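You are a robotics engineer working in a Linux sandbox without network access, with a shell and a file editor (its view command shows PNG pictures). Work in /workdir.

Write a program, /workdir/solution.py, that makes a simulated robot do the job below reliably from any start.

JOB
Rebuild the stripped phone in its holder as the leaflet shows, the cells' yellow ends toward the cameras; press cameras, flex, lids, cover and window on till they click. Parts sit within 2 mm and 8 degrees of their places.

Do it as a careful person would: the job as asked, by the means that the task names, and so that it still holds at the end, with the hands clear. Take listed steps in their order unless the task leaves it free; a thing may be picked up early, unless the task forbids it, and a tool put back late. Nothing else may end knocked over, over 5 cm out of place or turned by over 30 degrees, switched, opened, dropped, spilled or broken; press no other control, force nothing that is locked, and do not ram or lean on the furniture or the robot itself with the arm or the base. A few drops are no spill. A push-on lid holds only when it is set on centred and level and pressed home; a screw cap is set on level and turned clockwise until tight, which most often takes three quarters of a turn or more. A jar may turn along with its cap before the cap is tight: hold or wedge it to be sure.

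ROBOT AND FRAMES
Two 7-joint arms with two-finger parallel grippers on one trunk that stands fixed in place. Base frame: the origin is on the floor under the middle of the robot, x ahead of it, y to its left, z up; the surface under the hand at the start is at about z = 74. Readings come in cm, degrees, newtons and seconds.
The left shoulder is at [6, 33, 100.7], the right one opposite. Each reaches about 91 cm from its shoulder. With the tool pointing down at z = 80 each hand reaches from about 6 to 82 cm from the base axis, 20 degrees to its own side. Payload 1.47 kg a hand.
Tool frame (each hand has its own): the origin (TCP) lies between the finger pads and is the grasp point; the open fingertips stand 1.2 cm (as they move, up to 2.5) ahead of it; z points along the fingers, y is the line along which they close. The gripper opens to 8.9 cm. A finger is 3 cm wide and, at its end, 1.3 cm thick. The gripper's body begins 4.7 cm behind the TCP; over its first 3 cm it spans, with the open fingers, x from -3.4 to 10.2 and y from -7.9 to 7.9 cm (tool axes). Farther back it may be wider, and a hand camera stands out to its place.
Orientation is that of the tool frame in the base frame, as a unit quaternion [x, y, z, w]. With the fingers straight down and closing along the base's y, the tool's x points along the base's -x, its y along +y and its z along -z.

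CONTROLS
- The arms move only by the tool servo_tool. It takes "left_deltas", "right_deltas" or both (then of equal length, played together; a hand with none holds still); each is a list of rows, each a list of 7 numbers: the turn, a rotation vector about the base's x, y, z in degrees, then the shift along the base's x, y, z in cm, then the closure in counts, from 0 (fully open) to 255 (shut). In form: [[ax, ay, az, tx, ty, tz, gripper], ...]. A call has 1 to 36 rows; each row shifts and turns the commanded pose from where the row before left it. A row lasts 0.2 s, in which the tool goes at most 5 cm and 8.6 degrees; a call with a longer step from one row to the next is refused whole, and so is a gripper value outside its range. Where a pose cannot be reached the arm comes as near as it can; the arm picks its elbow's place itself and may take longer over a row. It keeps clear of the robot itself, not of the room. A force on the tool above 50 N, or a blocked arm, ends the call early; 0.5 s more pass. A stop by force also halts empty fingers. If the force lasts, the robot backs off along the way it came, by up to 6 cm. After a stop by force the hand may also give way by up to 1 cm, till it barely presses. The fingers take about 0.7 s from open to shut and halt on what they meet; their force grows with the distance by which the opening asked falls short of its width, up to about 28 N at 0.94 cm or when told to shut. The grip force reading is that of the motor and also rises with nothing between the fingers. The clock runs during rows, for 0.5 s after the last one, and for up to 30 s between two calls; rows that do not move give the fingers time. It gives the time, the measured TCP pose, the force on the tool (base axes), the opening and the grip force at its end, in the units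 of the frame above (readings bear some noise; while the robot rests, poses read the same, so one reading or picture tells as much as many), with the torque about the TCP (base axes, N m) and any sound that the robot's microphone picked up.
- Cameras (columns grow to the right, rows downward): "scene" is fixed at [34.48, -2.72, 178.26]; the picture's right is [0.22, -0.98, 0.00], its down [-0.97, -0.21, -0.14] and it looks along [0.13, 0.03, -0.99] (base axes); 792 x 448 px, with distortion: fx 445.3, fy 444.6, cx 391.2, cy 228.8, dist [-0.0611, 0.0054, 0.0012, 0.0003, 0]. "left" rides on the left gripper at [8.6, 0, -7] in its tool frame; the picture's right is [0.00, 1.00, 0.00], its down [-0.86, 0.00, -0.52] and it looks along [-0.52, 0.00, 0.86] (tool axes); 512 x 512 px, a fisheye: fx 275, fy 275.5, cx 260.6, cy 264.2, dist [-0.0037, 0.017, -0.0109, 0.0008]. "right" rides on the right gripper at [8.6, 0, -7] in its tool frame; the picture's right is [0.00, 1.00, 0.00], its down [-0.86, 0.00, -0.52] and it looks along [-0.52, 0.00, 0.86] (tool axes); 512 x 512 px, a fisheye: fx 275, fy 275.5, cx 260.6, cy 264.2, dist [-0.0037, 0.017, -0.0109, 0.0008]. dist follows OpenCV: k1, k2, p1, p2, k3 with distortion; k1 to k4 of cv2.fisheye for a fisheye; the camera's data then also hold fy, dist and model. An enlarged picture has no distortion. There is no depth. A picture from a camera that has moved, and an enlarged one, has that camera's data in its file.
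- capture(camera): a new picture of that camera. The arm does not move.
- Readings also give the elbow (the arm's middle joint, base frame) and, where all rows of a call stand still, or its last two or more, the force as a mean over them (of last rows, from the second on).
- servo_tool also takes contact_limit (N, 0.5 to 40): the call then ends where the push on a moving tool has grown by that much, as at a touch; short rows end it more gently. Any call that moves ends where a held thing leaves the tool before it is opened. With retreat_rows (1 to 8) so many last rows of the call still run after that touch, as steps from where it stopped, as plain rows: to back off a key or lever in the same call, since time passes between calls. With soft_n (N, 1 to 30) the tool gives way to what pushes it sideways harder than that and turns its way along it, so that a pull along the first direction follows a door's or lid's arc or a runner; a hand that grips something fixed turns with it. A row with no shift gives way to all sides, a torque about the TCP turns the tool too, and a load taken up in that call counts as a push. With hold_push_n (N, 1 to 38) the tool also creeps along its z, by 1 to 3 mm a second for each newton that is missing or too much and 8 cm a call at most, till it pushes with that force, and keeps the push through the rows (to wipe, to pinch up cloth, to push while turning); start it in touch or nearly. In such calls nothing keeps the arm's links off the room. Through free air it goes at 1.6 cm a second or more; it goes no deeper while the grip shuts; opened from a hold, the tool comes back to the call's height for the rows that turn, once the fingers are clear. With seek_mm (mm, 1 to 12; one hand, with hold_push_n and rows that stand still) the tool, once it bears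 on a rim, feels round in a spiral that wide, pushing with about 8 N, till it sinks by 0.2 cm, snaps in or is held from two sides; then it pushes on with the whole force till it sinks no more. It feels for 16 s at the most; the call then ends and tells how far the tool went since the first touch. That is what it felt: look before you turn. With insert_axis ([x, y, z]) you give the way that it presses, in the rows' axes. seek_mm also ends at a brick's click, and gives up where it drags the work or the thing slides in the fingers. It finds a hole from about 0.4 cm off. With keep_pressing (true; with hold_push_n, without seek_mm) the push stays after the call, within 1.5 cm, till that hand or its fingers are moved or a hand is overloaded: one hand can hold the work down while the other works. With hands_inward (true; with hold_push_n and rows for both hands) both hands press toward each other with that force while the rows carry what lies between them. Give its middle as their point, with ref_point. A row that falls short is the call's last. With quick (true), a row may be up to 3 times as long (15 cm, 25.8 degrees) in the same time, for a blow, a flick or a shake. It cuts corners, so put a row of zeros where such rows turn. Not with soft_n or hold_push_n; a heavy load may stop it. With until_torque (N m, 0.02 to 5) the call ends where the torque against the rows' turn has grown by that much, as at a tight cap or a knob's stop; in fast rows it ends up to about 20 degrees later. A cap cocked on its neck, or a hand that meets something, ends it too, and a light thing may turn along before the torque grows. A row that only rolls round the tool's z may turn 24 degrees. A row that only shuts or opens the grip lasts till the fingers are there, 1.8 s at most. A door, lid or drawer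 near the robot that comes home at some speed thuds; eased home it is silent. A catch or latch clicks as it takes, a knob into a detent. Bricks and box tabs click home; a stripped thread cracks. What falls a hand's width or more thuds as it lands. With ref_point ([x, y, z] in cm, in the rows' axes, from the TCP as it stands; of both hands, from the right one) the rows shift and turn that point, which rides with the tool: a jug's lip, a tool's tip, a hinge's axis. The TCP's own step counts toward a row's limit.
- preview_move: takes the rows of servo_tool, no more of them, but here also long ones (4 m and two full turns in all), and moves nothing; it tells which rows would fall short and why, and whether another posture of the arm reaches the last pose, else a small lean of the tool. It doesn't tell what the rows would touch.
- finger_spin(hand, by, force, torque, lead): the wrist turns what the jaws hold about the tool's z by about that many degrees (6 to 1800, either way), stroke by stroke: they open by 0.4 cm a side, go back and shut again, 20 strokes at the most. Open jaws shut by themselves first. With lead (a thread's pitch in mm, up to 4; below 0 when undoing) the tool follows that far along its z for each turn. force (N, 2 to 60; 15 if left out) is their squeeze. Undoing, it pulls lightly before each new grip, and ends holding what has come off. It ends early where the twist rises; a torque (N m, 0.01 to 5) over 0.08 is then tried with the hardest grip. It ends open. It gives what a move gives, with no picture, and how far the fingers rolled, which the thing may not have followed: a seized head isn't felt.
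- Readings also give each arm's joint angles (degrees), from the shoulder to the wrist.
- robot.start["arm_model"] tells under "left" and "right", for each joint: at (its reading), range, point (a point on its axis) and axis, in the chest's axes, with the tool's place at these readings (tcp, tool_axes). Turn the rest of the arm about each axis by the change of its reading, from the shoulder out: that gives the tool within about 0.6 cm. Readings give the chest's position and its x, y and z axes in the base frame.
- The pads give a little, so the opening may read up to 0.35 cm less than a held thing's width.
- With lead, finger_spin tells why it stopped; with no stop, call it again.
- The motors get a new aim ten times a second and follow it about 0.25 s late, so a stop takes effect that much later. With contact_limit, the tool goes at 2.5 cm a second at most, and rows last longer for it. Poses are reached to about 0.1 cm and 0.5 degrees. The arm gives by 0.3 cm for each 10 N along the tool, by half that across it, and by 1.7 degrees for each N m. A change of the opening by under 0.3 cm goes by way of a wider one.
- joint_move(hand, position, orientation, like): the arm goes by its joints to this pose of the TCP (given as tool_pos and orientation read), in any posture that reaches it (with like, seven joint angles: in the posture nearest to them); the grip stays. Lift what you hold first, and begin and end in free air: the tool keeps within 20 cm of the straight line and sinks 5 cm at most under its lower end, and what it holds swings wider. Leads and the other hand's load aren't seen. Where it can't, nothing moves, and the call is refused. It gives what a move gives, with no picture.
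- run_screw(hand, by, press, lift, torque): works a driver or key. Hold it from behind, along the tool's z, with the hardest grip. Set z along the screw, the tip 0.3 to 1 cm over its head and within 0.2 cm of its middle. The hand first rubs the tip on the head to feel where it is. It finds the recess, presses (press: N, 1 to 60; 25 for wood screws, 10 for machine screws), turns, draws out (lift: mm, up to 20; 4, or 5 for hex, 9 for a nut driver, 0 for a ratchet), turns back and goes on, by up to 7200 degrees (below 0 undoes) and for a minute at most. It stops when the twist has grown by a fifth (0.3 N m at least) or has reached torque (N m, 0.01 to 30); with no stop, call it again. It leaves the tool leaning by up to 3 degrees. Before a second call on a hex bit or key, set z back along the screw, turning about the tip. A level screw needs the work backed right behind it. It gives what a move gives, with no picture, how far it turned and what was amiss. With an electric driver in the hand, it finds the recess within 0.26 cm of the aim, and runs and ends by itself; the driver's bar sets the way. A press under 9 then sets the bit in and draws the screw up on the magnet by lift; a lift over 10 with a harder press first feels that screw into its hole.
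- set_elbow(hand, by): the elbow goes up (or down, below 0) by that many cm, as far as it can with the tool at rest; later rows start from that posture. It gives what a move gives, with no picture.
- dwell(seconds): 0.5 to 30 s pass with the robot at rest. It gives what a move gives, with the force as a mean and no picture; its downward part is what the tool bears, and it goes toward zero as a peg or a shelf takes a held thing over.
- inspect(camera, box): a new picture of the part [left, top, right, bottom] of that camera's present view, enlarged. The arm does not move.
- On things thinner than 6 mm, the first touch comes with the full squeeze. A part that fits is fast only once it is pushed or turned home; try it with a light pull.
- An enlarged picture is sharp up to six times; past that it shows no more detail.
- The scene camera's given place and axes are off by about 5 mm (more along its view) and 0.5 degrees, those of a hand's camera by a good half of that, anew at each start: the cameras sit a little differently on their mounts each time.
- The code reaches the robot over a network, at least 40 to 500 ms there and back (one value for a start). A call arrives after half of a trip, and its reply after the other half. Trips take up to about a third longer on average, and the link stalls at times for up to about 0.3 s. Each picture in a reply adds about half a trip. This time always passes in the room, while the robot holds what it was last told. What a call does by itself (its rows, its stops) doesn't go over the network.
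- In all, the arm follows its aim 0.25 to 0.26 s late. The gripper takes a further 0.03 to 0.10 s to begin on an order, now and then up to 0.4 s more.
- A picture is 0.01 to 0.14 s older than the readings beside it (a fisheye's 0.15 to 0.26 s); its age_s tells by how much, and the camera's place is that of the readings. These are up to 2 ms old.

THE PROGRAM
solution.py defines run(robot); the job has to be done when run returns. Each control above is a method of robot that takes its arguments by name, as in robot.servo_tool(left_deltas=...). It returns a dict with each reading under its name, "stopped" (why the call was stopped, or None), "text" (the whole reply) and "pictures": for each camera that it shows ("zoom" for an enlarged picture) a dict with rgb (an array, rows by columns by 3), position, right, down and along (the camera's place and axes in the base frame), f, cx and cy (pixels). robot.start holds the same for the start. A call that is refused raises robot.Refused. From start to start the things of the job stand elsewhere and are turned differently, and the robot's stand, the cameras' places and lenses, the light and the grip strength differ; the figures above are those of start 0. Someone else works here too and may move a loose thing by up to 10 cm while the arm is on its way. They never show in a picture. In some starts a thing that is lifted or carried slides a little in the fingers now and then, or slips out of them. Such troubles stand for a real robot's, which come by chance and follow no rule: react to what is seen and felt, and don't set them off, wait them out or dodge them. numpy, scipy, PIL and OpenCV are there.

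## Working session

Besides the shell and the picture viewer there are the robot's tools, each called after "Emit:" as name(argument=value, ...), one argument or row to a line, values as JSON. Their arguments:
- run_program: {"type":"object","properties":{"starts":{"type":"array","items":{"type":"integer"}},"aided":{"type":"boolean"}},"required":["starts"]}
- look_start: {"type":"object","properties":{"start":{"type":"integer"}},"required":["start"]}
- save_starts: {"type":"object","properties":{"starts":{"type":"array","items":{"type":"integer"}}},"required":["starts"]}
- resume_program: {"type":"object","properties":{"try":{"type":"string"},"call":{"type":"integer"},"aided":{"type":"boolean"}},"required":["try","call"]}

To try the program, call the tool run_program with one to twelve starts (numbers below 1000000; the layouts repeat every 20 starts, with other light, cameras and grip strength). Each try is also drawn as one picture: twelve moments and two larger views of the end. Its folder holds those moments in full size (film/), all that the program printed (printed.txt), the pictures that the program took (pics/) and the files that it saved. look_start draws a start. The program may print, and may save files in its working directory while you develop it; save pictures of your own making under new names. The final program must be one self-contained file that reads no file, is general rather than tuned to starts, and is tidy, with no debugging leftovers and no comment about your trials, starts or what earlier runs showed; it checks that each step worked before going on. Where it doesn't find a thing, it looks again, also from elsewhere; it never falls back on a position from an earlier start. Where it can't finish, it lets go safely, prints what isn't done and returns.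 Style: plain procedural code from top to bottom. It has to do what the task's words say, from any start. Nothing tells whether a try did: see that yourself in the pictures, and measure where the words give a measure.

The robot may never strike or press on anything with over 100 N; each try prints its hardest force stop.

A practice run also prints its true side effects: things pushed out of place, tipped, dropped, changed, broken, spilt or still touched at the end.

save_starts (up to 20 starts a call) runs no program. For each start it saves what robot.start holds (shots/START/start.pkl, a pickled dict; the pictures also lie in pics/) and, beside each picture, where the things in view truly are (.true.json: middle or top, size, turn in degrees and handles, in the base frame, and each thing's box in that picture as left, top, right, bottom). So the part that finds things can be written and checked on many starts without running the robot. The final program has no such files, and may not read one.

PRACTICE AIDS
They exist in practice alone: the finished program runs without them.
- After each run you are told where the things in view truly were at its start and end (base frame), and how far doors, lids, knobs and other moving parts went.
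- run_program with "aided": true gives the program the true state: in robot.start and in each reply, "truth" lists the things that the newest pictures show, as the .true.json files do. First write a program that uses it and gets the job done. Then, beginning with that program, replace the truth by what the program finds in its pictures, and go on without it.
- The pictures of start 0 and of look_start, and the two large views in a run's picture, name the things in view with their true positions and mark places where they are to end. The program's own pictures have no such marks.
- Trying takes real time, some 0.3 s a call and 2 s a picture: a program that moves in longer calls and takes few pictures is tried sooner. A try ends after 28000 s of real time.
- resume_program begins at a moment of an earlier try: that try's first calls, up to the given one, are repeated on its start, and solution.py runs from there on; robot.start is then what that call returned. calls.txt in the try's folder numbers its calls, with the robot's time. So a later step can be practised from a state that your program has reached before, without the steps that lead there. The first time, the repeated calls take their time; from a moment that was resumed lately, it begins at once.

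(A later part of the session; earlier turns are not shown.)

```bash
cd /workdir && cat src/d_fit.py src/e_search.py src/f_arm.py
```

```text
# ---------------------------------------------------------------------------------------------
# Measuring a pose in a picture
# ---------------------------------------------------------------------------------------------
# A view is a dict: rgb (balanced on the table's colour), the camera's pose, f and the centre.

def project(view, points):
    """The pixels of the points, and how many pixels a cm is there."""
    local = (np.asarray(points, float) - view["pose"][:3, 3]) @ view["pose"][:3, :3]
    scale = view["f"] / np.maximum(local[..., 2], 1e-3)
    return local[..., :2] * scale[..., None] + view["centre"], scale


def in_picture(view, pixels, margin=2):
    return ((pixels > margin) & (pixels < np.array(view["rgb"].shape[1::-1]) - 1 - margin)).all(-1)


def sample(image, pixels):
    pixels = pixels.astype(np.float32)
    return cv2.remap(image, pixels[..., 0], pixels[..., 1], cv2.INTER_LINEAR, borderMode=cv2.BORDER_REPLICATE)


def visible_edges(view, edges, pose, blocks, solids):
    """Those of a thing's edge samples that the view shows when the thing is at the pose."""
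    placed = moved_edges(edges, pose)
    eye = view["pose"][:3, 3]
    sight = unit(eye - placed[:, 0])
    shown = ((placed[:, 3] * sight).sum(1) > 0.03) & ((placed[:, 4] * sight).sum(1) <= 0)
    shown &= in_picture(view, project(view, placed[:, 0])[0], 4)
    shown[shown] = ~hidden(placed[shown, 0], eye, solids_of(blocks, pose, -0.02) + list(solids))
    return edges[shown]


def find_edges(view, placed, reach):
    """Look across each edge sample, up to reach cm, for the picture's edge. Gives the pixels
    found, the directions looked along and the strength of what was found."""
    pixels, scale = project(view, placed[:, 0])
    along = unit(project(view, placed[:, 0] + 0.01 * placed[:, 1])[0] - pixels)
    across = along[:, ::-1] * (1, -1)
    across *= np.sign(((project(view, placed[:, 0] + 0.01 * placed[:, 2])[0] - pixels) * across).sum(1))[:, None]
    span = max(reach * np.median(scale), 2.0)
    step = max(0.5, span / 14)
    offsets = np.arange(-int(span / step) - 2, int(span / step) + 3) * step
    line = pixels[:, None] + offsets[:, None] * across[:, None]
    side = along[:, None] * np.clip(0.02 * np.median(scale), 0.6, 2.0)
    profile = sum(sample(view["rgb"], line + k * side) for k in (-1, 0, 1)) / 3
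    slope = ndimage.gaussian_filter1d(profile, max(0.8, 0.8 / step), axis=1, order=1, mode="nearest") / step
    known = np.abs(placed[:, 5]).sum(1) > 0
    strength = np.where(known[:, None], (slope * placed[:, None, 5]).sum(2), np.linalg.norm(slope, axis=2))
    peak = (strength[:, 1:-1] >= strength[:, :-2]) & (strength[:, 1:-1] > strength[:, 2:])
    merit = peak * np.sqrt(np.maximum(strength[:, 1:-1], 0)) * np.exp(-0.7 * (offsets[1:-1] / span) ** 2)
    best, row = merit.argmax(1) + 1, np.arange(len(placed))
    a, b, c = strength[row, best - 1], strength[row, best], strength[row, best + 1]
    offset = offsets[best] + step * np.clip((a - c) / (2 * (a - 2 * b + c) - 1e-9), -0.5, 0.5)
    return pixels + offset[:, None] * across, across, np.where(merit.max(1) > 0, b * max(step, 1.0), 0)


def fit(view, edges, blocks, pose, doubt, reaches, solids=(), prior=None):
    """Move the pose till the edges lie on the picture's. doubt is how far it may be from the
    prior: three lengths and three angles, in the base's axes. Gives the pose and the share of
    the visible edges that the picture bears out."""
    prior = pose if prior is None else prior
    share = 0.0
    for reach in reaches:
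        shown = visible_edges(view, edges, pose, blocks, solids)
        if len(shown) < 8:
            return pose, 0.0
        found, across, strength = find_edges(view, moved_edges(shown, pose), reach)
        trust = strength ** 2 / (strength ** 2 + 9.0)
        for _ in range(3):
            points = apply(pose, shown[:, 0])
            pixels, scale = project(view, points)
            miss = ((found - pixels) * across).sum(1) / scale
            back = -((pixels - view["centre"]) * across).sum(1) / view["f"]
            pull = np.c_[across, back] @ view["pose"][:3, :3].T
            slopes = np.c_[pull, np.radians(np.cross(points - pose[:3, 3], pull))]
            spread_ = np.maximum(reach / 3, 0.4 / scale)
            weight = trust / (1 + (miss / spread_) ** 2) * 20 / len(shown) / np.maximum(spread_ / 2, 0.01) ** 2
            off = np.r_[prior[:3, 3] - pose[:3, 3], turn_of(prior @ inverse(pose))]
            stiff = 1 / np.square(doubt)
            change = np.linalg.solve(slopes.T * weight @ slopes + np.diag(stiff), slopes.T @ (weight * miss) + stiff * off)
            pose = pose_at(pose[:3, 3] + change[:3], axes=turn(change[3:]) @ pose[:3, :3])
        share = np.mean(trust * np.exp(-0.5 * (miss / np.maximum(0.025, 0.8 / scale)) ** 2))
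    return pose, share


# ---------------------------------------------------------------------------------------------
# Finding a thing in a picture
# ---------------------------------------------------------------------------------------------

DIRECTIONS = 8          # of edges, over half a turn
GLOSSY = ("glass", "lens", "gold")
SYMMETRY = {"cell": 360, "usb board": 360, "main board": 360, "cover": 360, "holder": 360,
            "front camera": 90, "zoom camera": 90, "wide camera": 90, "motor": 1}


def period_of(name):
    """The turn after which the thing looks and fits the same."""
    return SYMMETRY.get(name, 180)


def colour_table():
    """How well each of 32 x 32 x 32 colours goes with each named colour."""
    def opponent(rgb):
        light = np.mean(rgb, axis=-1) + 40.0
        red, green, blue = np.moveaxis(np.asarray(rgb, float), -1, 0)
        return np.stack([np.log(light) / 0.16, (red - green) / light / 0.085, ((red + green) / 2 - blue) / light / 0.11], -1)

    cube = opponent(np.moveaxis(np.mgrid[4:256:8, 4:256:8, 4:256:8], 0, -1).reshape(-1, 3))
    table = []
    for name, shades in COLOURS.items():
        line = opponent(np.concatenate([np.linspace(a, b, 12) for a, b in zip(shades, shades[1:])]))
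        usual = np.linspace(1.25, 0.5 if name in GLOSSY else 1.0, len(line)).clip(0, 1)
        table.append(np.max([w / (1 + np.square(cube - shade).sum(1) / 3) ** 2 for w, shade in zip(usual, line)], axis=0))
    return np.round(255 * np.array(table)).astype(np.uint8)


LIKENESS = colour_table()


def colour_index(rgb):
    level = np.clip(rgb, 0, 255).astype(np.int32) >> 3
    return (level[..., 0] << 10) + (level[..., 1] << 5) + level[..., 2]


def on_plane(view, pixels, z):
    """Where the rays through the pixels meet the level z."""
    flat = (np.asarray(pixels, float) - view["centre"]) / view["f"]
    rays = np.concatenate([flat, np.ones_like(flat[..., :1])], -1) @ view["pose"][:3, :3].T
    eye = view["pose"][:3, 3]
    return eye + rays * (z - eye[2]) / np.minimum(rays[..., 2:], -0.2)


def plan_of(view, z, low, high):
    """A rectangle of the level z as seen from straight above: its edges and its colours."""
    middle = np.r_[(low + high) / 2, z]
    scale = project(view, middle)[1]
    pitch = 0.05 if scale > 10 else 0.1
    size = np.maximum(((high - low) / pitch).astype(int), 8)
    corners = np.array([(0, 0), (1, 0), (1, 1), (0, 1)]) * size
    pixels = project(view, np.c_[low + corners * pitch, np.full(4, z)])[0]
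    warp = cv2.getPerspectiveTransform(pixels.astype(np.float32), corners[:, ::-1].astype(np.float32))
    shape = (int(size[1]), int(size[0]))
    soft = cv2.GaussianBlur(view["rgb"], (0, 0), max(0.35 * pitch * scale, 0.3))
    rgb = cv2.warpPerspective(soft, warp, shape, borderMode=cv2.BORDER_REPLICATE)
    seen = cv2.warpPerspective(np.ones(soft.shape[:2], np.uint8), warp, shape, flags=cv2.INTER_NEAREST)
    dx, dy = (cv2.Sobel(rgb, cv2.CV_32F, a, 1 - a, scale=1 / 8) for a in (0, 1))
    xx, yy, xy = (np.einsum("ijk,ijk->ij", a, b) for a, b in ((dx, dx), (dy, dy), (dx, dy)))
    power = (xx + yy) * np.float32(max(1.0, 1 / (pitch * scale)) ** 2)
    heading = (cv2.phase(xx - yy, 2 * xy) * np.float32(256 / (2 * np.pi))).astype(np.uint8)
    return dict(view=view, corner=np.r_[low, z], middle=middle, pitch=pitch, seen=seen, heading=heading,
                strong=(255 * power / (power + 120)).astype(np.uint8) * seen, colour=colour_index(rgb), layers={})


def plan_round(view, middle, half):
    return plan_of(view, middle[2], middle[:2] - half, middle[:2] + half)


def busy_plans(view, z, low, high):
    """A plan for each patch within the bounds that shows more than bare table."""
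    soft = cv2.GaussianBlur(view["rgb"], (0, 0), 1.0)
    rough = cv2.morphologyEx(soft, cv2.MORPH_GRADIENT, np.ones((3, 3), np.uint8)).max(2) > 16
    _, labels = cv2.connectedComponents(cv2.dilate(rough.astype(np.uint8), np.ones((7, 7), np.uint8)))
    for index, window in enumerate(ndimage.find_objects(labels)):
        pixels = np.argwhere(labels[window] == index + 1)[::5, ::-1] + (window[1].start, window[0].start)
        places = on_plane(view, pixels, z)[:, :2]
        places = places[((places > low) & (places < high)).all(1)]
        if len(places) > 20:
            yield plan_of(view, z, places.min(0) - 0.4, places.max(0) + 0.4)


def layer_of(plan, factor, index):
    """One direction of edges, or one colour, on a coarser grid; each cell holds the best near it."""
    if (factor, index) not in plan["layers"]:
        if index < DIRECTIONS:
            suits = np.maximum(np.cos(2 * np.pi * (np.arange(256) / 256 - index / DIRECTIONS)), 0) ** 2
            layer = cv2.multiply(plan["strong"], cv2.LUT(plan["heading"], (255 * suits).astype(np.uint8)), scale=1 / 255)
        else:
            layer = LIKENESS[index - DIRECTIONS].take(plan["colour"]) * plan["seen"]
        wide = 1 + (factor * 3 // 4 if index < DIRECTIONS else factor // 2) * 2
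        layer = cv2.dilate(cv2.blur(layer, (1 + factor // 8 * 2,) * 2), np.ones((wide, wide), np.uint8))
        plan["layers"][factor, index] = cv2.blur(layer, (factor + 1, factor + 1))[::factor, ::factor].copy()
    return plan["layers"][factor, index]


def guesses(name, tilts, step):
    """Orientations to try for a thing."""
    period = period_of(name)
    yaws = np.linspace(0, period, int(np.ceil(period / step)), endpoint=False)
    leans = [(tilt * np.cos(a), tilt * np.sin(a), 0) for tilt in tilts
             for a in np.linspace(0, 2 * np.pi, 1 + int(2.2 * np.sqrt(tilt)), endpoint=False)]
    return (turn(leans)[:, None] @ turn(yaws[:, None] * UP)).reshape(-1, 3, 3)


def templates(model, axes, sight, pitch, margin, shape):
    """For each orientation, the cells of the maps where the thing's edges and colours would show
    when its top's middle is at a given cell. Gives the cells' offsets and a sparse weighting."""
    edges, top = model["edges"], UP * model["height"]

    def flatten(points):
        points = np.einsum("tij,mj->tmi", axes, points)
        return (points - sight * points[..., 2:] / sight[2])[..., :2]

    tangents = flatten(edges[:, 1])
    direction = np.round((np.arctan2(tangents[..., 1], tangents[..., 0]) / np.pi + 0.5) * DIRECTIONS) % DIRECTIONS
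    facing = np.einsum("tij,i->tj", axes, sight)
    shown = (facing @ edges[:, 3].T > 0.2) & (facing @ edges[:, 4].T <= 0)
    _, colours, counts = np.unique(model["colours"], return_inverse=True, return_counts=True)
    by_colour = 1 / counts[colours] / len(counts)
    cells = np.round(flatten(np.r_[edges[:, 0], model["spots"]] - top) / pitch).clip(-margin, margin)
    layer = np.c_[direction, np.tile(colours + DIRECTIONS, (len(axes), 1))]
    offsets = ((layer * shape[1] + cells[..., 0]) * shape[2] + cells[..., 1]).astype(int)
    weights = np.c_[shown / (shown.sum(1, keepdims=True) + 1e-9), np.tile(by_colour, (len(axes), 1))]
    weights *= facing[:, 2:] > 0.3
    rows = 2 * np.arange(len(axes))[:, None] + (np.arange(offsets.shape[1]) >= len(edges))
    used, columns = np.unique(offsets, return_inverse=True)
    return used, sparse.csr_matrix((weights.ravel().astype(np.float32), (rows.ravel(), columns.ravel())))


def rough_poses(plan, name, tilts=(0,), count=3, allowed=None):
    """The best few matches of a thing's model in the plan, each with its merit."""
    model = MODELS[name]
    factor = 2 ** int(np.clip(np.log2(model["size"] / 9 / plan["pitch"]), 1, 4))
    pitch = plan["pitch"] * factor
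    margin = int(model["radius"] * 1.6 / pitch) + 2
    near = np.ones((int(2 * model["radius"] / pitch) | 1,) * 2, np.uint8)
    colours = [layer_of(plan, factor, DIRECTIONS + c) for c in np.unique(model["colours"])]
    likely = np.all([cv2.dilate(layer, near) > 60 for layer in colours], axis=0)
    if not likely.any() or np.hypot(*likely.shape) * pitch < 1.5 * model["radius"]:
        return []
    maps = np.array([layer_of(plan, factor, k) for k in range(DIRECTIONS)] + colours)
    cells = np.argwhere(likely & (cv2.blur(maps[:DIRECTIONS].max(0), near.shape) > 25))
    if allowed is not None:
        cells = cells[allowed(plan["corner"][:2] + cells * pitch)]
    if not len(cells):
        return []
    maps = np.pad(maps, ((0, 0), (margin, margin), (margin, margin))) / np.float32(255)
    axes = guesses(name, tilts, min(12.0, np.degrees(1.4 * pitch / model["radius"])))
    sight = unit(plan["view"]["pose"][:3, 3] - plan["middle"])
    used, weighting = templates(model, axes, sight, pitch, margin, maps.shape)
    starts = (cells[:, 0] + margin) * maps.shape[2] + cells[:, 1] + margin
    merit, which = [], []
    for chunk in np.array_split(starts, 1 + len(starts) * len(used) // 300000):
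        sums = weighting @ maps.ravel()[used[:, None] + chunk]
        both = sums[0::2] * sums[1::2]
        merit.append(both.max(0))
        which.append(both.argmax(0))
    merit, which = np.concatenate(merit), np.concatenate(which)
    found = []
    while len(found) < count and merit.max() > 0.2:
        best = merit.argmax()
        top = plan["corner"] + np.r_[cells[best] * pitch, 0]
        found.append((merit[best], pose_at(top - axes[which[best]][:, 2] * model["height"], axes=axes[which[best]])))
        merit[np.linalg.norm(cells - cells[best], axis=1) * pitch < 0.3 * model["size"]] = 0
    return found


def colour_match(view, model, pose, solids=()):
    """How well the picture's colours go with the thing's, from 0 to 1."""
    points = apply(pose, model["spots"])
    pixels = project(view, points)[0]
    shown = in_picture(view, pixels) & ~hidden(points, view["pose"][:3, 3], solids_of(model["blocks"], pose, -0.02) + list(solids))
    like = LIKENESS[model["colours"], colour_index(sample(view["rgb"], pixels[None])[0])] / 255
    each = [like[shown & (model["colours"] == c)].mean() for c in np.unique(model["colours"][shown])]
    return np.prod(each) ** (1 / len(each)) if each else 0.0


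# ---------------------------------------------------------------------------------------------
# The arms
# ---------------------------------------------------------------------------------------------
# A hand's pose is its tool's, turned so that z points up and the camera sits at -x. The fingers
# close along y.

FLIP = np.diag([-1.0, 1.0, -1.0, 1.0])
CAMERA = FLIP @ pose_at((8.6, 0, -7), axes=turn((0, -31.16, 0)) @ turn((0, 0, 90)))
SHOULDER = np.array([6.0, 33.0, 100.7])
UPPER_ARM, FOREARM, WRIST_OUT, WRIST_UP = 29.77, 35.12, 7.6, 24.7
ELBOW_OFFSETS = (10.16, 22.91)      # the second and fourth joints' zeros against straight links
OPENING, FINGER_WIDTH, FINGER_THICKNESS = 8.89, 3.0, 1.3


def tip_drop(width):
    """How far the fingertips stand below the hand's origin: they swing on links."""
    return np.sqrt(5.5 ** 2 - (width / 2 - 0.9) ** 2) - 3.0


def finger_solids(pose, width):
    """Boxes round the fingers, as far as they hide things from the hand's camera."""
    blocks = [(0, side * (width / 2 + thick / 2 + 0.03), 3.1, thick, 0, rise - tip_drop(width), 3.0, None)
              for side in (-1, 1) for thick, rise in ((0.9, 0.05), (1.4, 1.5), (3.0, 3.5))]
    return solids_of(blocks, pose)


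def tool_pose(reply, name):
    axes = Rotation.from_quat(reply[name + "_orientation"]).as_matrix()
    return pose_at(reply[name + "_tool_pos"], axes=axes) @ FLIP


def new_hand(start, name):
    return dict(name=name, side=1 if name == "left" else -1, aim=tool_pose(start, name), asked=OPENING,
                reading=start, lens=start["pictures"][name], mount=CAMERA, gain=np.ones(3, np.float32))


def posture(hand, pose):
    """The joint angles that bring the hand to the pose with the elbow up in the plane of the arm,
    and the elbow's y. None where the pose is out of reach."""
    side = hand["side"]
    x, y, z = apply(pose, UP * WRIST_UP) - SHOULDER * (1, side, 1)
    heading, out = np.degrees(np.arctan2(y, x)), np.hypot(x, y) - WRIST_OUT
    span = np.hypot(out, z)
    if out < 14 or span > UPPER_ARM + FOREARM - 0.8:
        return None
    lift = np.degrees(np.arctan2(out, z) - np.arccos((UPPER_ARM ** 2 + span ** 2 - FOREARM ** 2) / (2 * UPPER_ARM * span)))
    bend = 180 - np.degrees(np.arccos((UPPER_ARM ** 2 + FOREARM ** 2 - span ** 2) / (2 * UPPER_ARM * FOREARM)))
    second, fourth = lift - ELBOW_OFFSETS[0], bend + ELBOW_OFFSETS[1]
    joints = [-side * heading, second, 0, fourth, 0, 180 - second - fourth, wrap(side * (yaw_of(pose) - heading) - 180)]
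    return np.array(joints), side * SHOULDER[1] + UPPER_ARM * np.sin(np.radians(lift)) * np.sin(np.radians(heading))


def within_reach(job, hand, pose):
    """Whether the arm gets there without a wrung wrist, and without the elbow or the camera
    standing out toward the wall on the right or the leaflet behind the work."""
    solved = posture(hand, pose)
    if solved is None or abs(solved[0][6]) > 160 or solved[1] < min(-SHOULDER[1] - 3.5, pose[1, 3]):
        return False
    camera, middle = apply(pose, CAMERA[:3, 3]), job["holder"][:3, 3]
    return camera[0] < max(middle[0] + 21, pose[0, 3] + 3) and camera[1] > min(middle[1] - 40, pose[1, 3] - 3)


def arrived(hand, reply, goal):
    hand.update(reading=reply, aim=tool_pose(reply, hand["name"]) if reply["stopped"] else goal)
    return reply


def move(job, hand, goal=None, width=None, step=3.0, rest=1, **options):
    """Go straight to the goal and ask the fingers for the width."""
    goal = hand["aim"] if goal is None else goal
    hand["asked"] = hand["asked"] if width is None else float(np.clip(width, 0, OPENING))
    change = np.r_[turn_of(goal @ inverse(hand["aim"])), goal[:3, 3] - hand["aim"][:3, 3]]
    count = int(np.clip(np.ceil(max(np.linalg.norm(change[:3]) / 6, np.linalg.norm(change[3:]) / step)), 1, 36 - rest))
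    closure = 255 * (1 - hand["asked"] / OPENING)
    rows = [[*(change / count).tolist(), closure]] * count + [[0.0] * 6 + [closure]] * rest
    reply = job["robot"].servo_tool(**{hand["name"] + "_deltas": rows}, **options)
    return arrived(hand, reply, goal)


def swing(job, hand, goal):
    """Go to the goal by the joints."""
    reply = job["robot"].joint_move(
        hand=hand["name"], position=goal[:3, 3].tolist(), like=posture(hand, goal)[0].tolist(),
        orientation=Rotation.from_matrix((goal @ FLIP)[:3, :3]).as_quat().tolist())
    return arrived(hand, reply, goal)


def at_height(pose, z):
    return shifted(pose, UP * (z - pose[2, 3]))


def travel_height(job):
    """The height of the hand at which what it holds clears the phone."""
    return job["holder"][2, 3] + 5.0


def rise(job, hand, width=None):
    if hand["aim"][2, 3] < travel_height(job) - 1.0 or width is not None:
        return move(job, hand, at_height(hand["aim"], max(travel_height(job), hand["aim"][2, 3])), width, rest=0)


def park(job, hand):
    """Lift the hand and put it aside, out of the other's way."""
    place, yaw = ((38, 40, 105), 180) if hand["side"] > 0 else ((36, -36, 104), -90)
    if job["busy"] is hand:
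        job["busy"] = None
        rise(job, hand)
        swing(job, hand, inner_pose(job, hand, at_height(hand["aim"], hand["aim"][2, 3] + 3)))
    swing(job, hand, pose_at(place, yaw))


def inner_pose(job, hand, pose):
    """The nearest pose in the open middle of the table, with the wrist turned about the same."""
    middle = job["holder"][:3, 3]
    place = np.clip(pose[:3, 3], middle + (-50, -30, 0), middle + (12, 50, 50))
    for share in (0, 0.2, 0.4, 0.6, 0.8):
        inner = pose_at(place + share * (middle - place) * (1, 1, 0), yaw_of(pose))
        there, here = posture(hand, inner), posture(hand, pose)
        if there is not None:
            roll = here[0][6] if here is not None and abs(here[0][6]) > 120 else there[0][6]
            return inner @ pose_at(NONE, hand["side"] * wrap(roll - there[0][6]))
    return pose


def travel(job, hand, goal):
    """Bring the hand through free air to the goal. Wide turns of the wrist are made over the
    middle of the table. Gives why it stopped, if it did."""
    if job["busy"] not in (None, hand):
        park(job, job["busy"])
    job["busy"] = hand
    reply = rise(job, hand)
    if reply and reply["stopped"]:
        return reply["stopped"]
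    legs, here, there = [goal], posture(hand, hand["aim"]), posture(hand, goal)
    if here is None or abs(here[0][6] - there[0][6]) > 45:
        legs = [inner_pose(job, hand, hand["aim"]), inner_pose(job, hand, goal), goal]
    for leg in legs:
        near = np.linalg.norm(leg[:3, 3] - goal[:3, 3]) < 1 or np.linalg.norm(leg[:3, 3] - hand["aim"][:3, 3]) < 1
        if leg is goal or not near:
            stopped = swing(job, hand, leg)["stopped"]
            if stopped:
                return stopped


def picture_of(job, hand, box):
    """An enlarged view from the hand's camera."""
    picture = job["robot"].inspect(camera=hand["name"], box=[int(v) for v in box])["pictures"]["zoom"]
    axes = Rotation.from_matrix(np.transpose([picture[k] for k in ("right", "down", "along")])).as_matrix()
    told, read = pose_at(picture["position"], axes=axes) @ inverse(CAMERA), tool_pose(hand["reading"], hand["name"])
    pose = pose_at((told + read)[:3, 3] / 2, axes=turn(turn_of(told @ inverse(read)) / 2) @ read[:3, :3])
    width = hand["reading"][hand["name"] + "_width"]
    return dict(rgb=picture["rgb"] * hand["gain"], pose=pose @ hand["mount"], f=picture["f"], hand=pose, width=width,
                centre=np.array([picture["cx"], picture["cy"]]), fingers=finger_solids(pose, width))


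def look_at(job, hand, middle, radius):
    """An enlarged view of what lies within the radius of a point."""
    lens, size = hand["lens"], hand["lens"]["rgb"].shape[0]
    x, y, z = apply(inverse(hand["aim"] @ hand["mount"]), middle)
    off = np.hypot(x, y) + 1e-6
    pixel = np.array([lens["cx"], lens["cy"]]) + lens["f"] * np.arctan2(off, z) * np.array([x, y]) / off
    half = int(np.clip(lens["f"] * np.arctan2(radius, np.hypot(off, z)), 42, 150))
    corner = np.clip(pixel - half, 0, size - 2 * half).astype(int)
    return picture_of(job, hand, (*corner, *(corner + 2 * half)))
```

```bash
cd /workdir && cat src/g_look.py src/h_handle.py
```

```text
# ---------------------------------------------------------------------------------------------
# Looking about
# ---------------------------------------------------------------------------------------------
# The job is a dict: robot, hands, the busy hand, the holder's pose, the seats that are filled,
# and the loose things seen so far, each a dict of name, pose and score.

OVERVIEW_BOX, SURVEY_BOX, FINGERS_BOX = (130, 40, 390, 300), (150, 4, 370, 224), (112, 140, 412, 440)
FINE = np.array([0.15, 0.1, 0.06, 0.04, 0.03])


def finger_edges():
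    """The outline of the open fingers as the hand's camera sees it, in the hand's frame."""
    lines = [((1.4, 4.417, 1.9), (1.4, 4.417, -0.8), (1, -1, 0), 14), ((1, 4.445, -1.058), (-1, 4.445, -1.058), (0, -1, -1), 12),
             ((-1.5, 4.85, -1.036), (-1.5, 5.15, -1.036), (-1, 0, -1), 6), ((-1.5, 5.2, 0.2), (-1.5, 5.2, -0.9), (-1, 1, 0), 10)]
    rows = []
    for side in (1, -1):
        for *vectors, count in lines:
            start, end, out = np.array(vectors, float) * (1, side, 1)
            rows += [[point, unit(end - start), unit(out), unit(CAMERA[:3, 3]), NONE, unit(np.ones(3))]
                     for point in np.linspace(start, end, count)]
    return np.array(rows)


def table_level(job):
    return job["holder"][2, 3] - FLOOR_HEIGHT


def seat_pose(job, seat):
    return job["holder"] @ pose_at(SEATS[seat][1])


def middle_of(thing):
    return apply(thing["pose"], UP * MODELS[thing["name"]]["height"] / 2)


def phone_solids(job, grow=0.0):
    return [solid for seat in job["filled"] for solid in solids_of(SHAPES[SEATS[seat][0]], seat_pose(job, seat), grow)]


def balance(hand, views):
    """Set the camera's gain so that the table, which fills most of the views, has its usual colour."""
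    gain = (TABLE_COLOUR / np.median([np.median(view["rgb"][::4, ::4], (0, 1)) for view in views], 0)).astype(np.float32)
    hand["gain"] = hand["gain"] * gain
    for view in views:
        view["rgb"] *= gain


def holder_in(view, z, low, high):
    """The holder's pose in the view and the share of its edges that show there."""
    model = MODELS["holder"]
    rough = [match for plan in busy_plans(view, z, low, high) for match in rough_poses(plan, "holder", count=2)]
    fits = [fit(view, model["edges"], model["blocks"], pose @ pose_at(NONE, yaw), (1, 1, 1, 0.5, 0.5, 10), (0.5, 0.3, 0.2, 0.1))
            for _, pose in sorted(rough, key=lambda match: -match[0])[:3] for yaw in (0, 180)]
    return max(fits, key=lambda found: found[1], default=(None, 0.0))


def find_holder(job, hand):
    """Look down from high up, from one place after another, till the holder shows."""
    for x, y in ((44, 7), (56, 7), (44, 22), (56, 20), (44, -8)):
        swing(job, hand, pose_at((x, y * hand["side"], 104), 180))
        job["busy"] = hand
        view = picture_of(job, hand, OVERVIEW_BOX)
        balance(hand, [view])
        pose, share = holder_in(view, 74 + FLOOR_HEIGHT, np.array([15, -50]), np.array([85, 50]))
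        if share > 0.7:
            return pose_at(pose[:3, 3], yaw_of(pose))
    raise RuntimeError("the holder was not found")


def calibrate(job, hand):
    """Measure how the camera sits on the hand: its tilt from the level phone, its place from the
    fingers. Gives the holder's pose as this hand sees it."""
    model, fingers = MODELS["holder"], finger_edges()
    walls = np.concatenate([FLOOR_EDGES, *WALLS.values()])
    mounts, seen = [], []
    for yaw in (45, 135, -135, -45, 90, 180, 0, -90):
        pose = pose_at(job["holder"][:3, 3] + UP * 7.4, hand["side"] * yaw) @ pose_at((5, 0, 0))
        if len(mounts) == 2 or not within_reach(job, hand, pose) or travel(job, hand, pose):
            continue
        move(job, hand, width=OPENING)
        view = picture_of(job, hand, OVERVIEW_BOX)
        holder, _ = holder_in(view, job["holder"][2, 3], job["holder"][:2, 3] - 12, job["holder"][:2, 3] + 12)
        if holder is None:
            continue
        holder, share = fit(view, walls, model["blocks"], holder, (1, 1, 1, 1, 1, 3), (0.08, 0.05, 0.04, 0.03))
        level = turn(np.degrees(np.cross(holder[:3, 2], UP)))
        camera = inverse(view["hand"]) @ pose_at(view["pose"][:3, 3], axes=level @ view["pose"][:3, :3])
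        own = dict(picture_of(job, hand, FINGERS_BOX), pose=camera)
        off, fingers_share = fit(own, fingers, [], np.eye(4), (0.5, 0.5, 0.5, 0.08, 0.08, 0.4), (1.0, 0.6, 0.3, 0.15, 0.08, 0.04, 0.03))
        if min(share, fingers_share) > 0.7:
            mounts.append(inverse(off) @ camera)
            seen.append((view["hand"], inverse(view["pose"]) @ holder))
    if not mounts:
        raise RuntimeError(f"the {hand['name']} camera could not be calibrated")
    hand["mount"] = mean_pose(mounts)
    return [pose @ hand["mount"] @ holder for pose, holder in seen]


def mean_pose(poses):
    axes = Rotation.from_matrix([pose[:3, :3] for pose in poses]).mean().as_matrix()
    return pose_at(np.mean([pose[:3, 3] for pose in poses], 0), axes=axes)


def survey_poses(job):
    """A hand and a pose for each view of a grid that covers the table round the holder."""
    middle, chosen = job["holder"][:3, 3], []
    for row, y in enumerate((-34, -18, -2, 14, 28)):
        for x in (16, 2, -12)[::1 - 2 * (row % 2)]:
            poses = [pose_at(middle + (x, y, 17.4), yaw) @ pose_at((8.6, 0, 0)) for yaw in (0, 90, 180, 270)]
            poses.sort(key=lambda pose: np.linalg.norm(pose[:2, 3] - middle[:2] + (3, 0)))
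            hands = sorted(job["hands"], key=lambda hand: -hand["side"] * (middle[1] + y))
            chosen += [(hand, pose) for hand in hands for pose in poses if within_reach(job, hand, pose)][:1]
    return chosen


def wanted(job):
    """The names of the parts that are not in the phone yet, as often as they occur."""
    return [name for seat, (name, _) in SEATS.items() if seat not in job["filled"]]


def stands_on_table(job, view, thing):
    """Toward the leaflet, a part has table round it and a drawing has not."""
    middle, radius = middle_of(thing), MODELS[thing["name"]]["radius"]
    if middle[0] < job["holder"][0, 3] + 19:
        return True
    ring = middle + (radius + 0.8) * turn(np.arange(0, 360, 15)[:, None] * UP)[:, 0]
    colours = colour_index(sample(view["rgb"], project(view, ring)[0][None]))
    return LIKENESS[list(COLOURS).index("table"), colours].mean() > 90


def things_in(job, view):
    """Whatever looks like one of the wanted parts in a view from the survey's height."""
    middle, table = job["holder"][:3, 3], table_level(job)
    plans = list(busy_plans(view, table + 0.5, middle[:2] - (22, 46), middle[:2] + (29, 42)))
    things = []
    for name in {*wanted(job), "rest"}:
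        model = MODELS[name]
        rough = [match for plan in plans for match in rough_poses(plan, name, count=2)]
        for merit, pose in sorted(rough, key=lambda match: -match[0])[:3]:
            pose, share = fit(view, model["edges"], model["blocks"], pose, (1, 1, 0.3, 2, 2, 20), FINE[:3] * max(1, model["size"] / 2.5))
            thing = dict(name=name, pose=pose, score=share * np.sqrt(merit * colour_match(view, model, pose)))
            x, y, _ = np.abs(apply(inverse(job["holder"]), middle_of(thing)))
            if (x < 8.2 and y < 3.8) or (x < 0.8 and y < 7.2):
                thing["score"] *= 0.5
            if thing["score"] > 0.15 and stands_on_table(job, view, thing):
                things.append(thing)
    return things


def remember(job, things):
    """Add sightings to what is known, best first, each thing once."""
    kept = []
    for thing in sorted(job["loose"] + things, key=lambda thing: -thing["score"]):
        if not any(other["name"] == thing["name"] and covers(other, middle_of(thing), 0.3) for other in kept):
            kept.append(thing)
    job["loose"] = kept


def covers(thing, point, margin=0.0):
    """Whether the thing lies over or under the point."""
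    flat = pose_at(middle_of(thing), yaw_of(thing["pose"]))
    return depth_in(SHAPES[thing["name"]][0], apply(inverse(flat), point)) > -margin


def believed(job):
    """The sightings that best account for the parts: no more of a kind than there are, and none
    that is only a poorer reading of another."""
    left, chosen = wanted(job) + ["rest"], []
    for second_round in (False, True):
        for thing in job["loose"]:
            shared = any(covers(other, middle_of(thing)) for other in chosen)
            if thing["name"] in left and not any(other is thing for other in chosen) and (second_round or not shared):
                left.remove(thing["name"])
                chosen.append(thing)
    return chosen


def forget(job, thing):
    job["loose"] = [other for other in job["loose"] if other is not thing]


def survey(job):
    """Look over the whole table, first with the busy hand and then with the other."""
    poses = survey_poses(job)
    for hand in sorted(job["hands"], key=lambda hand: hand is not job["busy"]):
        own = [pose for chosen, pose in poses if chosen is hand][::-hand["side"]]
        views = [picture_of(job, hand, SURVEY_BOX) for pose in own[::-1] if not travel(job, hand, pose)]
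        if views:
            balance(hand, views)
        for view in views:
            remember(job, things_in(job, view))


def search(job, name, near):
    """Look for a part that is not where it was, from the nearest view to the farthest."""
    def distance(choice):
        return np.linalg.norm(apply(choice[1], CAMERA[:3, 3])[:2] - near[:2]) + 6 * (choice[0] is not job["busy"])

    for hand, pose in sorted(survey_poses(job), key=distance):
        if not travel(job, hand, pose):
            things = things_in(job, picture_of(job, hand, SURVEY_BOX))
            remember(job, things)
            if any(thing["name"] == name and thing["score"] > 0.45 for thing in things):
                return


def measure(job, view, thing):
    """Find the thing afresh in a close view. Gives its pose and score, and whether it lies flat
    on the table."""
    name, table = thing["name"], table_level(job)
    model = MODELS[name]
    reaches = FINE * max(1, model["size"] / 2.5)

    def refined(pose, doubt, prior=None):
        pose, share = fit(view, model["edges"], model["blocks"], pose, doubt, reaches, view["fingers"], prior)
        return pose, share * min(1.0, 2.5 * colour_match(view, model, pose, view["fingers"]))

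    plan = plan_round(view, np.r_[middle_of(thing)[:2], table + model["height"]], model["radius"] + 1.5)
    flat = [refined(pose, (1, 1, 0.12, 0.4, 0.4, 20)) for _, pose in rough_poses(plan, name, count=2)]
    pose, score = max(flat, key=lambda found: found[1], default=(thing["pose"], 0.0))
    if score > 0.78 and abs(pose[2, 3] - table) < 0.25 and tilt_of(pose) < 1.5:
        return pose, score, True
    plan = plan_round(view, middle_of(thing) + UP * 0.4, model["radius"] + 1.5)
    tilts = (0, 18, 35, 50) if model["radius"] < 2.5 else (0, 12)
    starts = [pose for _, pose in rough_poses(plan, name, tilts, count=2)] + [pose for pose, _ in flat]
    free = max((refined(start, (1, 1, 0.7, 15, 15, 20)) for start in starts), key=lambda found: found[1], default=(pose, 0.0))
    if free[1] > score + 0.05 or abs(pose[2, 3] - table) > 0.25:
        return *free, tilt_of(free[0]) < 3 and abs(free[0][2, 3] - table) < 0.2
    return pose, score, True


def sight_phone(job, view, solids):
    """The phone's pose in a close view, from its empty pockets and the parts already in it."""
    edges = [FLOOR_EDGES] + [walls for seat, walls in WALLS.items() if seat not in job["filled"]]
    for seat in job["filled"]:
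        placed = moved_edges(MODELS[SEATS[seat][0]]["edges"], pose_at(SEATS[seat][1]))
        edges.append(placed[placed[:, 0, 2] > 0.4])
    solids = view["fingers"] + phone_solids(job, -0.02) + solids
    return fit(view, np.concatenate(edges), [], job["holder"], (0.1, 0.1, 0.07, 0.08, 0.08, 0.08), (0.22, *FINE), solids)


# ---------------------------------------------------------------------------------------------
# Gripping
# ---------------------------------------------------------------------------------------------

SLACK = 0.9             # by which the fingers are wider than a part as they come down over it
SQUEEZE = 0.9


def obstacles(job, but=None):
    solids = solids_of(SHAPES["holder"] + FIXTURES, job["holder"]) + phone_solids(job)
    for thing in believed(job):
        if thing is not but:
            solids += solids_of(SHAPES[thing["name"]], thing["pose"], 0.05)
    return solids


def grips_on(job, name, pose, solids, slack):
    """The ways to take a part at the pose by its highest block with the hand upright. Each has a
    point between the fingertips, level with the block's top, and the room below that point."""
    blocks = [block for block in SHAPES[name] if block[6] > block[5]]
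    x, y, length, width, radius, foot, top, _ = blocks[-1]
    upright = pose_at(apply(pose, (x, y, top)), yaw_of(pose))
    solids = solids + solids_of(blocks[:-1], pose)
    grips = []
    for yaw in range(0, 360, 15 if period_of(name) == 1 else 90):
        span, across = (length, width) if yaw % 180 == 0 else (width, length)
        if across + slack > OPENING - 0.2:
            continue
        spare = 1.1 if period_of(name) == 1 else min(abs(FINGER_WIDTH - span) / 2 + 0.2, 1.1)
        outer = np.linspace(across / 2 + 0.05, across / 2 + slack / 2 + FINGER_THICKNESS, 7)
        prints = grid(np.linspace(-0.5, 0.5, 17) * (FINGER_WIDTH + 0.25), np.r_[outer, -outer])
        for offset in np.linspace(-spare, spare, 9):
            point = upright @ pose_at(NONE, yaw) @ pose_at((offset, 0, 0))
            room = point[2, 3] - top_under(apply(point, prints), solids, table_level(job))
            slant = np.degrees(np.arcsin(abs((pose[:3, :3] @ turn(UP * yaw))[2, 1])))
            grips.append(dict(yaw=yaw, offset=offset, point=point, width=across, room=room, slant=slant))
    return grips


def hand_at(grip, depth):
    """The hand's pose when its tips reach the depth below the grip's point."""
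    return shifted(grip["point"], UP * (tip_drop(grip["width"]) - depth))


def usable(job, hand, grip):
    pose = hand_at(grip, 0.3)
    return within_reach(job, hand, pose) and within_reach(job, hand, at_height(pose, travel_height(job)))


def strain(job, hand, pose):
    """A small cost for a stretched arm, a wrung wrist, and for changing hands."""
    out = np.linalg.norm(pose[:2, 3] - SHOULDER[:2] * (1, hand["side"]))
    roll = posture(hand, pose)[0][6]
    return 0.004 * max(out - 55, 0) + 0.0003 * abs(roll) + 0.03 * (hand is not job["busy"])


def plan_fitting(job, thing, seat):
    """The best hand and grip for taking the part from the table straight to its seat."""
    name = thing["name"]
    solids = obstacles(job, thing)
    takes = [grip for grip in grips_on(job, name, thing["pose"], solids, SLACK) if grip["room"] > 0.28]
    puts = grips_on(job, name, seat_pose(job, seat), solids, 0.3)
    best = None
    for hand in job["hands"]:
        own = [[(grip, strain(job, hand, hand_at(grip, 0.3))) for grip in grips if usable(job, hand, grip)] for grips in (takes, puts)]
        for take, take_cost in own[0]:
            for put, put_cost in own[1]:
                if abs(take["offset"] - put["offset"]) > 1e-6 or (take["yaw"] - put["yaw"]) % period_of(name):
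                    continue
                depth = float(np.clip(put["room"] - 0.03, 0.22, 0.55 * MODELS[name]["height"]))
                gap = max(depth + 0.03 - put["room"], 0)
                camera = np.linalg.norm(apply(put["point"], CAMERA[:3, 3])[:2] - job["holder"][:2, 3])
                cost = 3 * gap + 0.08 * abs(take["offset"]) + 0.004 * camera + take_cost + put_cost
                if best is None or cost < best["cost"]:
                    best = dict(cost=cost, hand=hand, take=take, put=put, depth=depth, gap=gap)
    return best


def plan_taking(job, thing):
    """The best hand and grip for only lifting the part."""
    best = None
    for grip in grips_on(job, thing["name"], thing["pose"], obstacles(job, thing), SLACK):
        for hand in job["hands"]:
            if usable(job, hand, grip):
                depth = min(grip["room"] - 0.08, 0.6)
                cost = 2 * max(0.35 - depth, 0) + 0.02 * grip["slant"] + 0.08 * abs(grip["offset"]) + strain(job, hand, hand_at(grip, 0.3))
                if best is None or cost < best["cost"]:
                    best = dict(cost=cost, hand=hand, take=grip, depth=max(depth, 0.2))
    return best


def hover(job, thing, plan):
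    """Look at the thing from above the planned grip. Gives whether it is there."""
    hand = plan["hand"]
    if travel(job, hand, at_height(plan["take"]["point"], travel_height(job))):
        return False
    move(job, hand, width=OPENING)
    view = look_at(job, hand, middle_of(thing), 1.15 * MODELS[thing["name"]]["radius"] + 1.3)
    pose, score, flat = measure(job, view, thing)
    if score < 0.45:
        forget(job, thing)
        return False
    thing.update(pose=pose, score=1 + score, flat=flat)
    return True


def track(view, name, pose, doubt, reaches=FINE, solids=()):
    model = MODELS[name]
    return fit(view, model["edges"], model["blocks"], pose, doubt, reaches, view["fingers"] + list(solids))


def take(job, thing, plan):
    """Grip the thing as planned. Gives its pose in the hand's frame, or None."""
    hand, grip, name = plan["hand"], plan["take"], thing["name"]
    radius = MODELS[name]["radius"] + 0.8
    goal = hand_at(grip, plan["depth"])
    move(job, hand, shifted(goal, UP * 1.6), grip["width"] + SLACK, step=2.0, rest=0)
    if not move(job, hand, shifted(goal, UP * 0.4), step=0.4, contact_limit=3)["stopped"]:
        view = look_at(job, hand, middle_of(thing), radius)
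        if thing["flat"]:
            pose, share = track(view, name, at_height(thing["pose"], table_level(job)), (0.3, 0.3, 0.05, 0.2, 0.2, 3), (0.3, *FINE))
            if share < 0.5:
                return None
            goal = pose @ inverse(thing["pose"]) @ goal
            thing["pose"] = pose
        goal = pose_at(hand["aim"][:3, 3] + (goal - view["hand"])[:3, 3], yaw_of(goal))
        move(job, hand, goal, step=0.2, contact_limit=3)
    reply = move(job, hand, width=grip["width"] - SQUEEZE, rest=3)
    if abs(reply[hand["name"] + "_width"] - grip["width"]) > 0.45:
        return None
    view = look_at(job, hand, middle_of(thing), radius)
    held = inverse(view["hand"]) @ thing["pose"]
    if thing["flat"]:
        held = pose_at(NONE, -grip["yaw"] if period_of(name) > 1 else yaw_of(held))
        held[:3, 3] = (inverse(view["hand"]) @ thing["pose"])[:3, 3]
        pose, share = track(view, name, at_height(view["hand"] @ held, table_level(job)), (0.2, 0.2, 0.05, 0.5, 0.5, 1), (0.25, *FINE))
        held = inverse(view["hand"]) @ pose
    return held


def let_go(job, hand, width):
    """Open the fingers a little, and fully once they are up."""
    move(job, hand, width=width + 0.4, rest=2)
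    move(job, hand, shifted(hand["aim"], UP * 1.0), step=0.5, rest=0)
    rise(job, hand)


def sight_held(job, hand, name, held):
    """The held part's pose in the phone's frame and in the hand's, from one view of both."""
    model = MODELS[name]
    view = look_at(job, hand, apply(hand["aim"] @ held, UP * 0.2), model["radius"] + 2.2)
    pose, share = track(view, name, view["hand"] @ held, (0.1, 0.1, 0.03, 0.5, 0.5, 1))
    phone, phone_share = sight_phone(job, view, solids_of(model["blocks"], pose, 0.06))
    return inverse(phone) @ pose, inverse(view["hand"]) @ pose, min(share, phone_share)


def put_in(job, seat, plan, held):
    """Carry the held part to its seat, line it up and set it down."""
    hand, name = plan["hand"], SEATS[seat][0]
    target = pose_at(SEATS[seat][1], plan["put"]["yaw"] + yaw_of(held))
    if period_of(name) > 1:
        target = pose_at(SEATS[seat][1], plan["put"]["yaw"] - plan["take"]["yaw"])
    clear = 0.45 + max(plan["gap"] - 0.2, 0) + 0.3 * (seat not in POCKETS)
    goal = job["holder"] @ shifted(target, UP * clear) @ inverse(held)
    goal = pose_at(goal[:3, 3], yaw_of(goal))
    move(job, hand, shifted(hand["aim"], UP * 0.6), step=0.3, rest=0)
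    if travel(job, hand, at_height(goal, travel_height(job))):
        return False
    move(job, hand, goal, step=1.0)
    for _ in range(5):
        seen, held, share = sight_held(job, hand, name, held)
        miss = (target - seen)[:3, 3] + UP * clear
        twist = wrap(yaw_of(target) - yaw_of(seen)) * (period_of(name) > 1)
        if np.hypot(*miss[:2]) + np.radians(abs(twist)) * MODELS[name]["radius"] / 2 < 0.04:
            break
        goal = pose_at(goal[:3, 3] + job["holder"][:3, :3] @ miss, yaw_of(goal) + twist)
        approach(job, hand, goal)
    set_down(job, seat, plan, clear - miss[2], held)
    let_go(job, hand, plan["take"]["width"])
    return True


def approach(job, hand, goal):
    """Come to the goal always from the same side, so that the joints' friction errs the same way."""
    out = unit((goal[:3, 3] - SHOULDER * (1, hand["side"], 1)) * (1, 1, 0))
    move(job, hand, shifted(goal, UP * 1.2 + 0.5 * np.cross(UP, out)), step=1.5, rest=0)
    move(job, hand, goal, step=0.7)


def set_down(job, seat, plan, height, held):
    hand = plan["hand"]
    move(job, hand, shifted(hand["aim"], -UP * (height + 0.4)), step=0.1, contact_limit=3)


def sight_seated(job, hand, seat):
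    name = SEATS[seat][0]
    model = MODELS[name]
    move(job, hand, width=OPENING)
    view = look_at(job, hand, seat_pose(job, seat)[:3, 3], model["radius"] + 2.2)
    phone, phone_share = sight_phone(job, view, solids_of(model["blocks"], seat_pose(job, seat), 0.2))
    edges = model["edges"][model["edges"][:, 0, 2] > 0.3]
    pose, share = fit(view, edges, model["blocks"], phone @ pose_at(SEATS[seat][1]), (0.2, 0.2, 0.1, 3, 3, 3), (0.25, *FINE),
                      view["fingers"] + phone_solids(job, -0.02))
    return inverse(phone @ pose_at(SEATS[seat][1])) @ pose, share, phone_share


def install(job, seat):
    name = SEATS[seat][0]
    near = job["holder"][:3, 3]
    for _ in range(4):
        things = [thing for thing in believed(job) if thing["name"] == name]
        if not things:
            search(job, name, near)
            continue
        thing = things[0]
        near = middle_of(thing)
        plan = plan_fitting(job, thing, seat) or plan_taking(job, thing)
        if not hover(job, thing, plan):
            search(job, name, near)
            continue
        plan = plan_fitting(job, thing, seat)
        travel(job, plan["hand"], at_height(plan["take"]["point"], travel_height(job)))
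        held = take(job, thing, plan)
        if held is None:
            let_go(job, plan["hand"], plan["take"]["width"] + 0.4)
            continue
        forget(job, thing)
        if put_in(job, seat, plan, held):
            sight_seated(job, plan["hand"], seat)
            job["filled"].append(seat)
            return True
    return False


def run(robot):
    right, left = new_hand(robot.start, "right"), new_hand(robot.start, "left")
    job = dict(robot=robot, hands=[right, left], busy=None, holder=None, filled=[], loose=[])
    park(job, left)
    job["holder"] = find_holder(job, right)
    seen = calibrate(job, right)
    park(job, right)
    find_holder(job, left)
    holder = mean_pose(seen + calibrate(job, left))
    job["holder"] = pose_at(holder[:3, 3], yaw_of(holder))
    survey(job)
    for seat in SEATS:
        install(job, seat)
    park(job, job["busy"])
```

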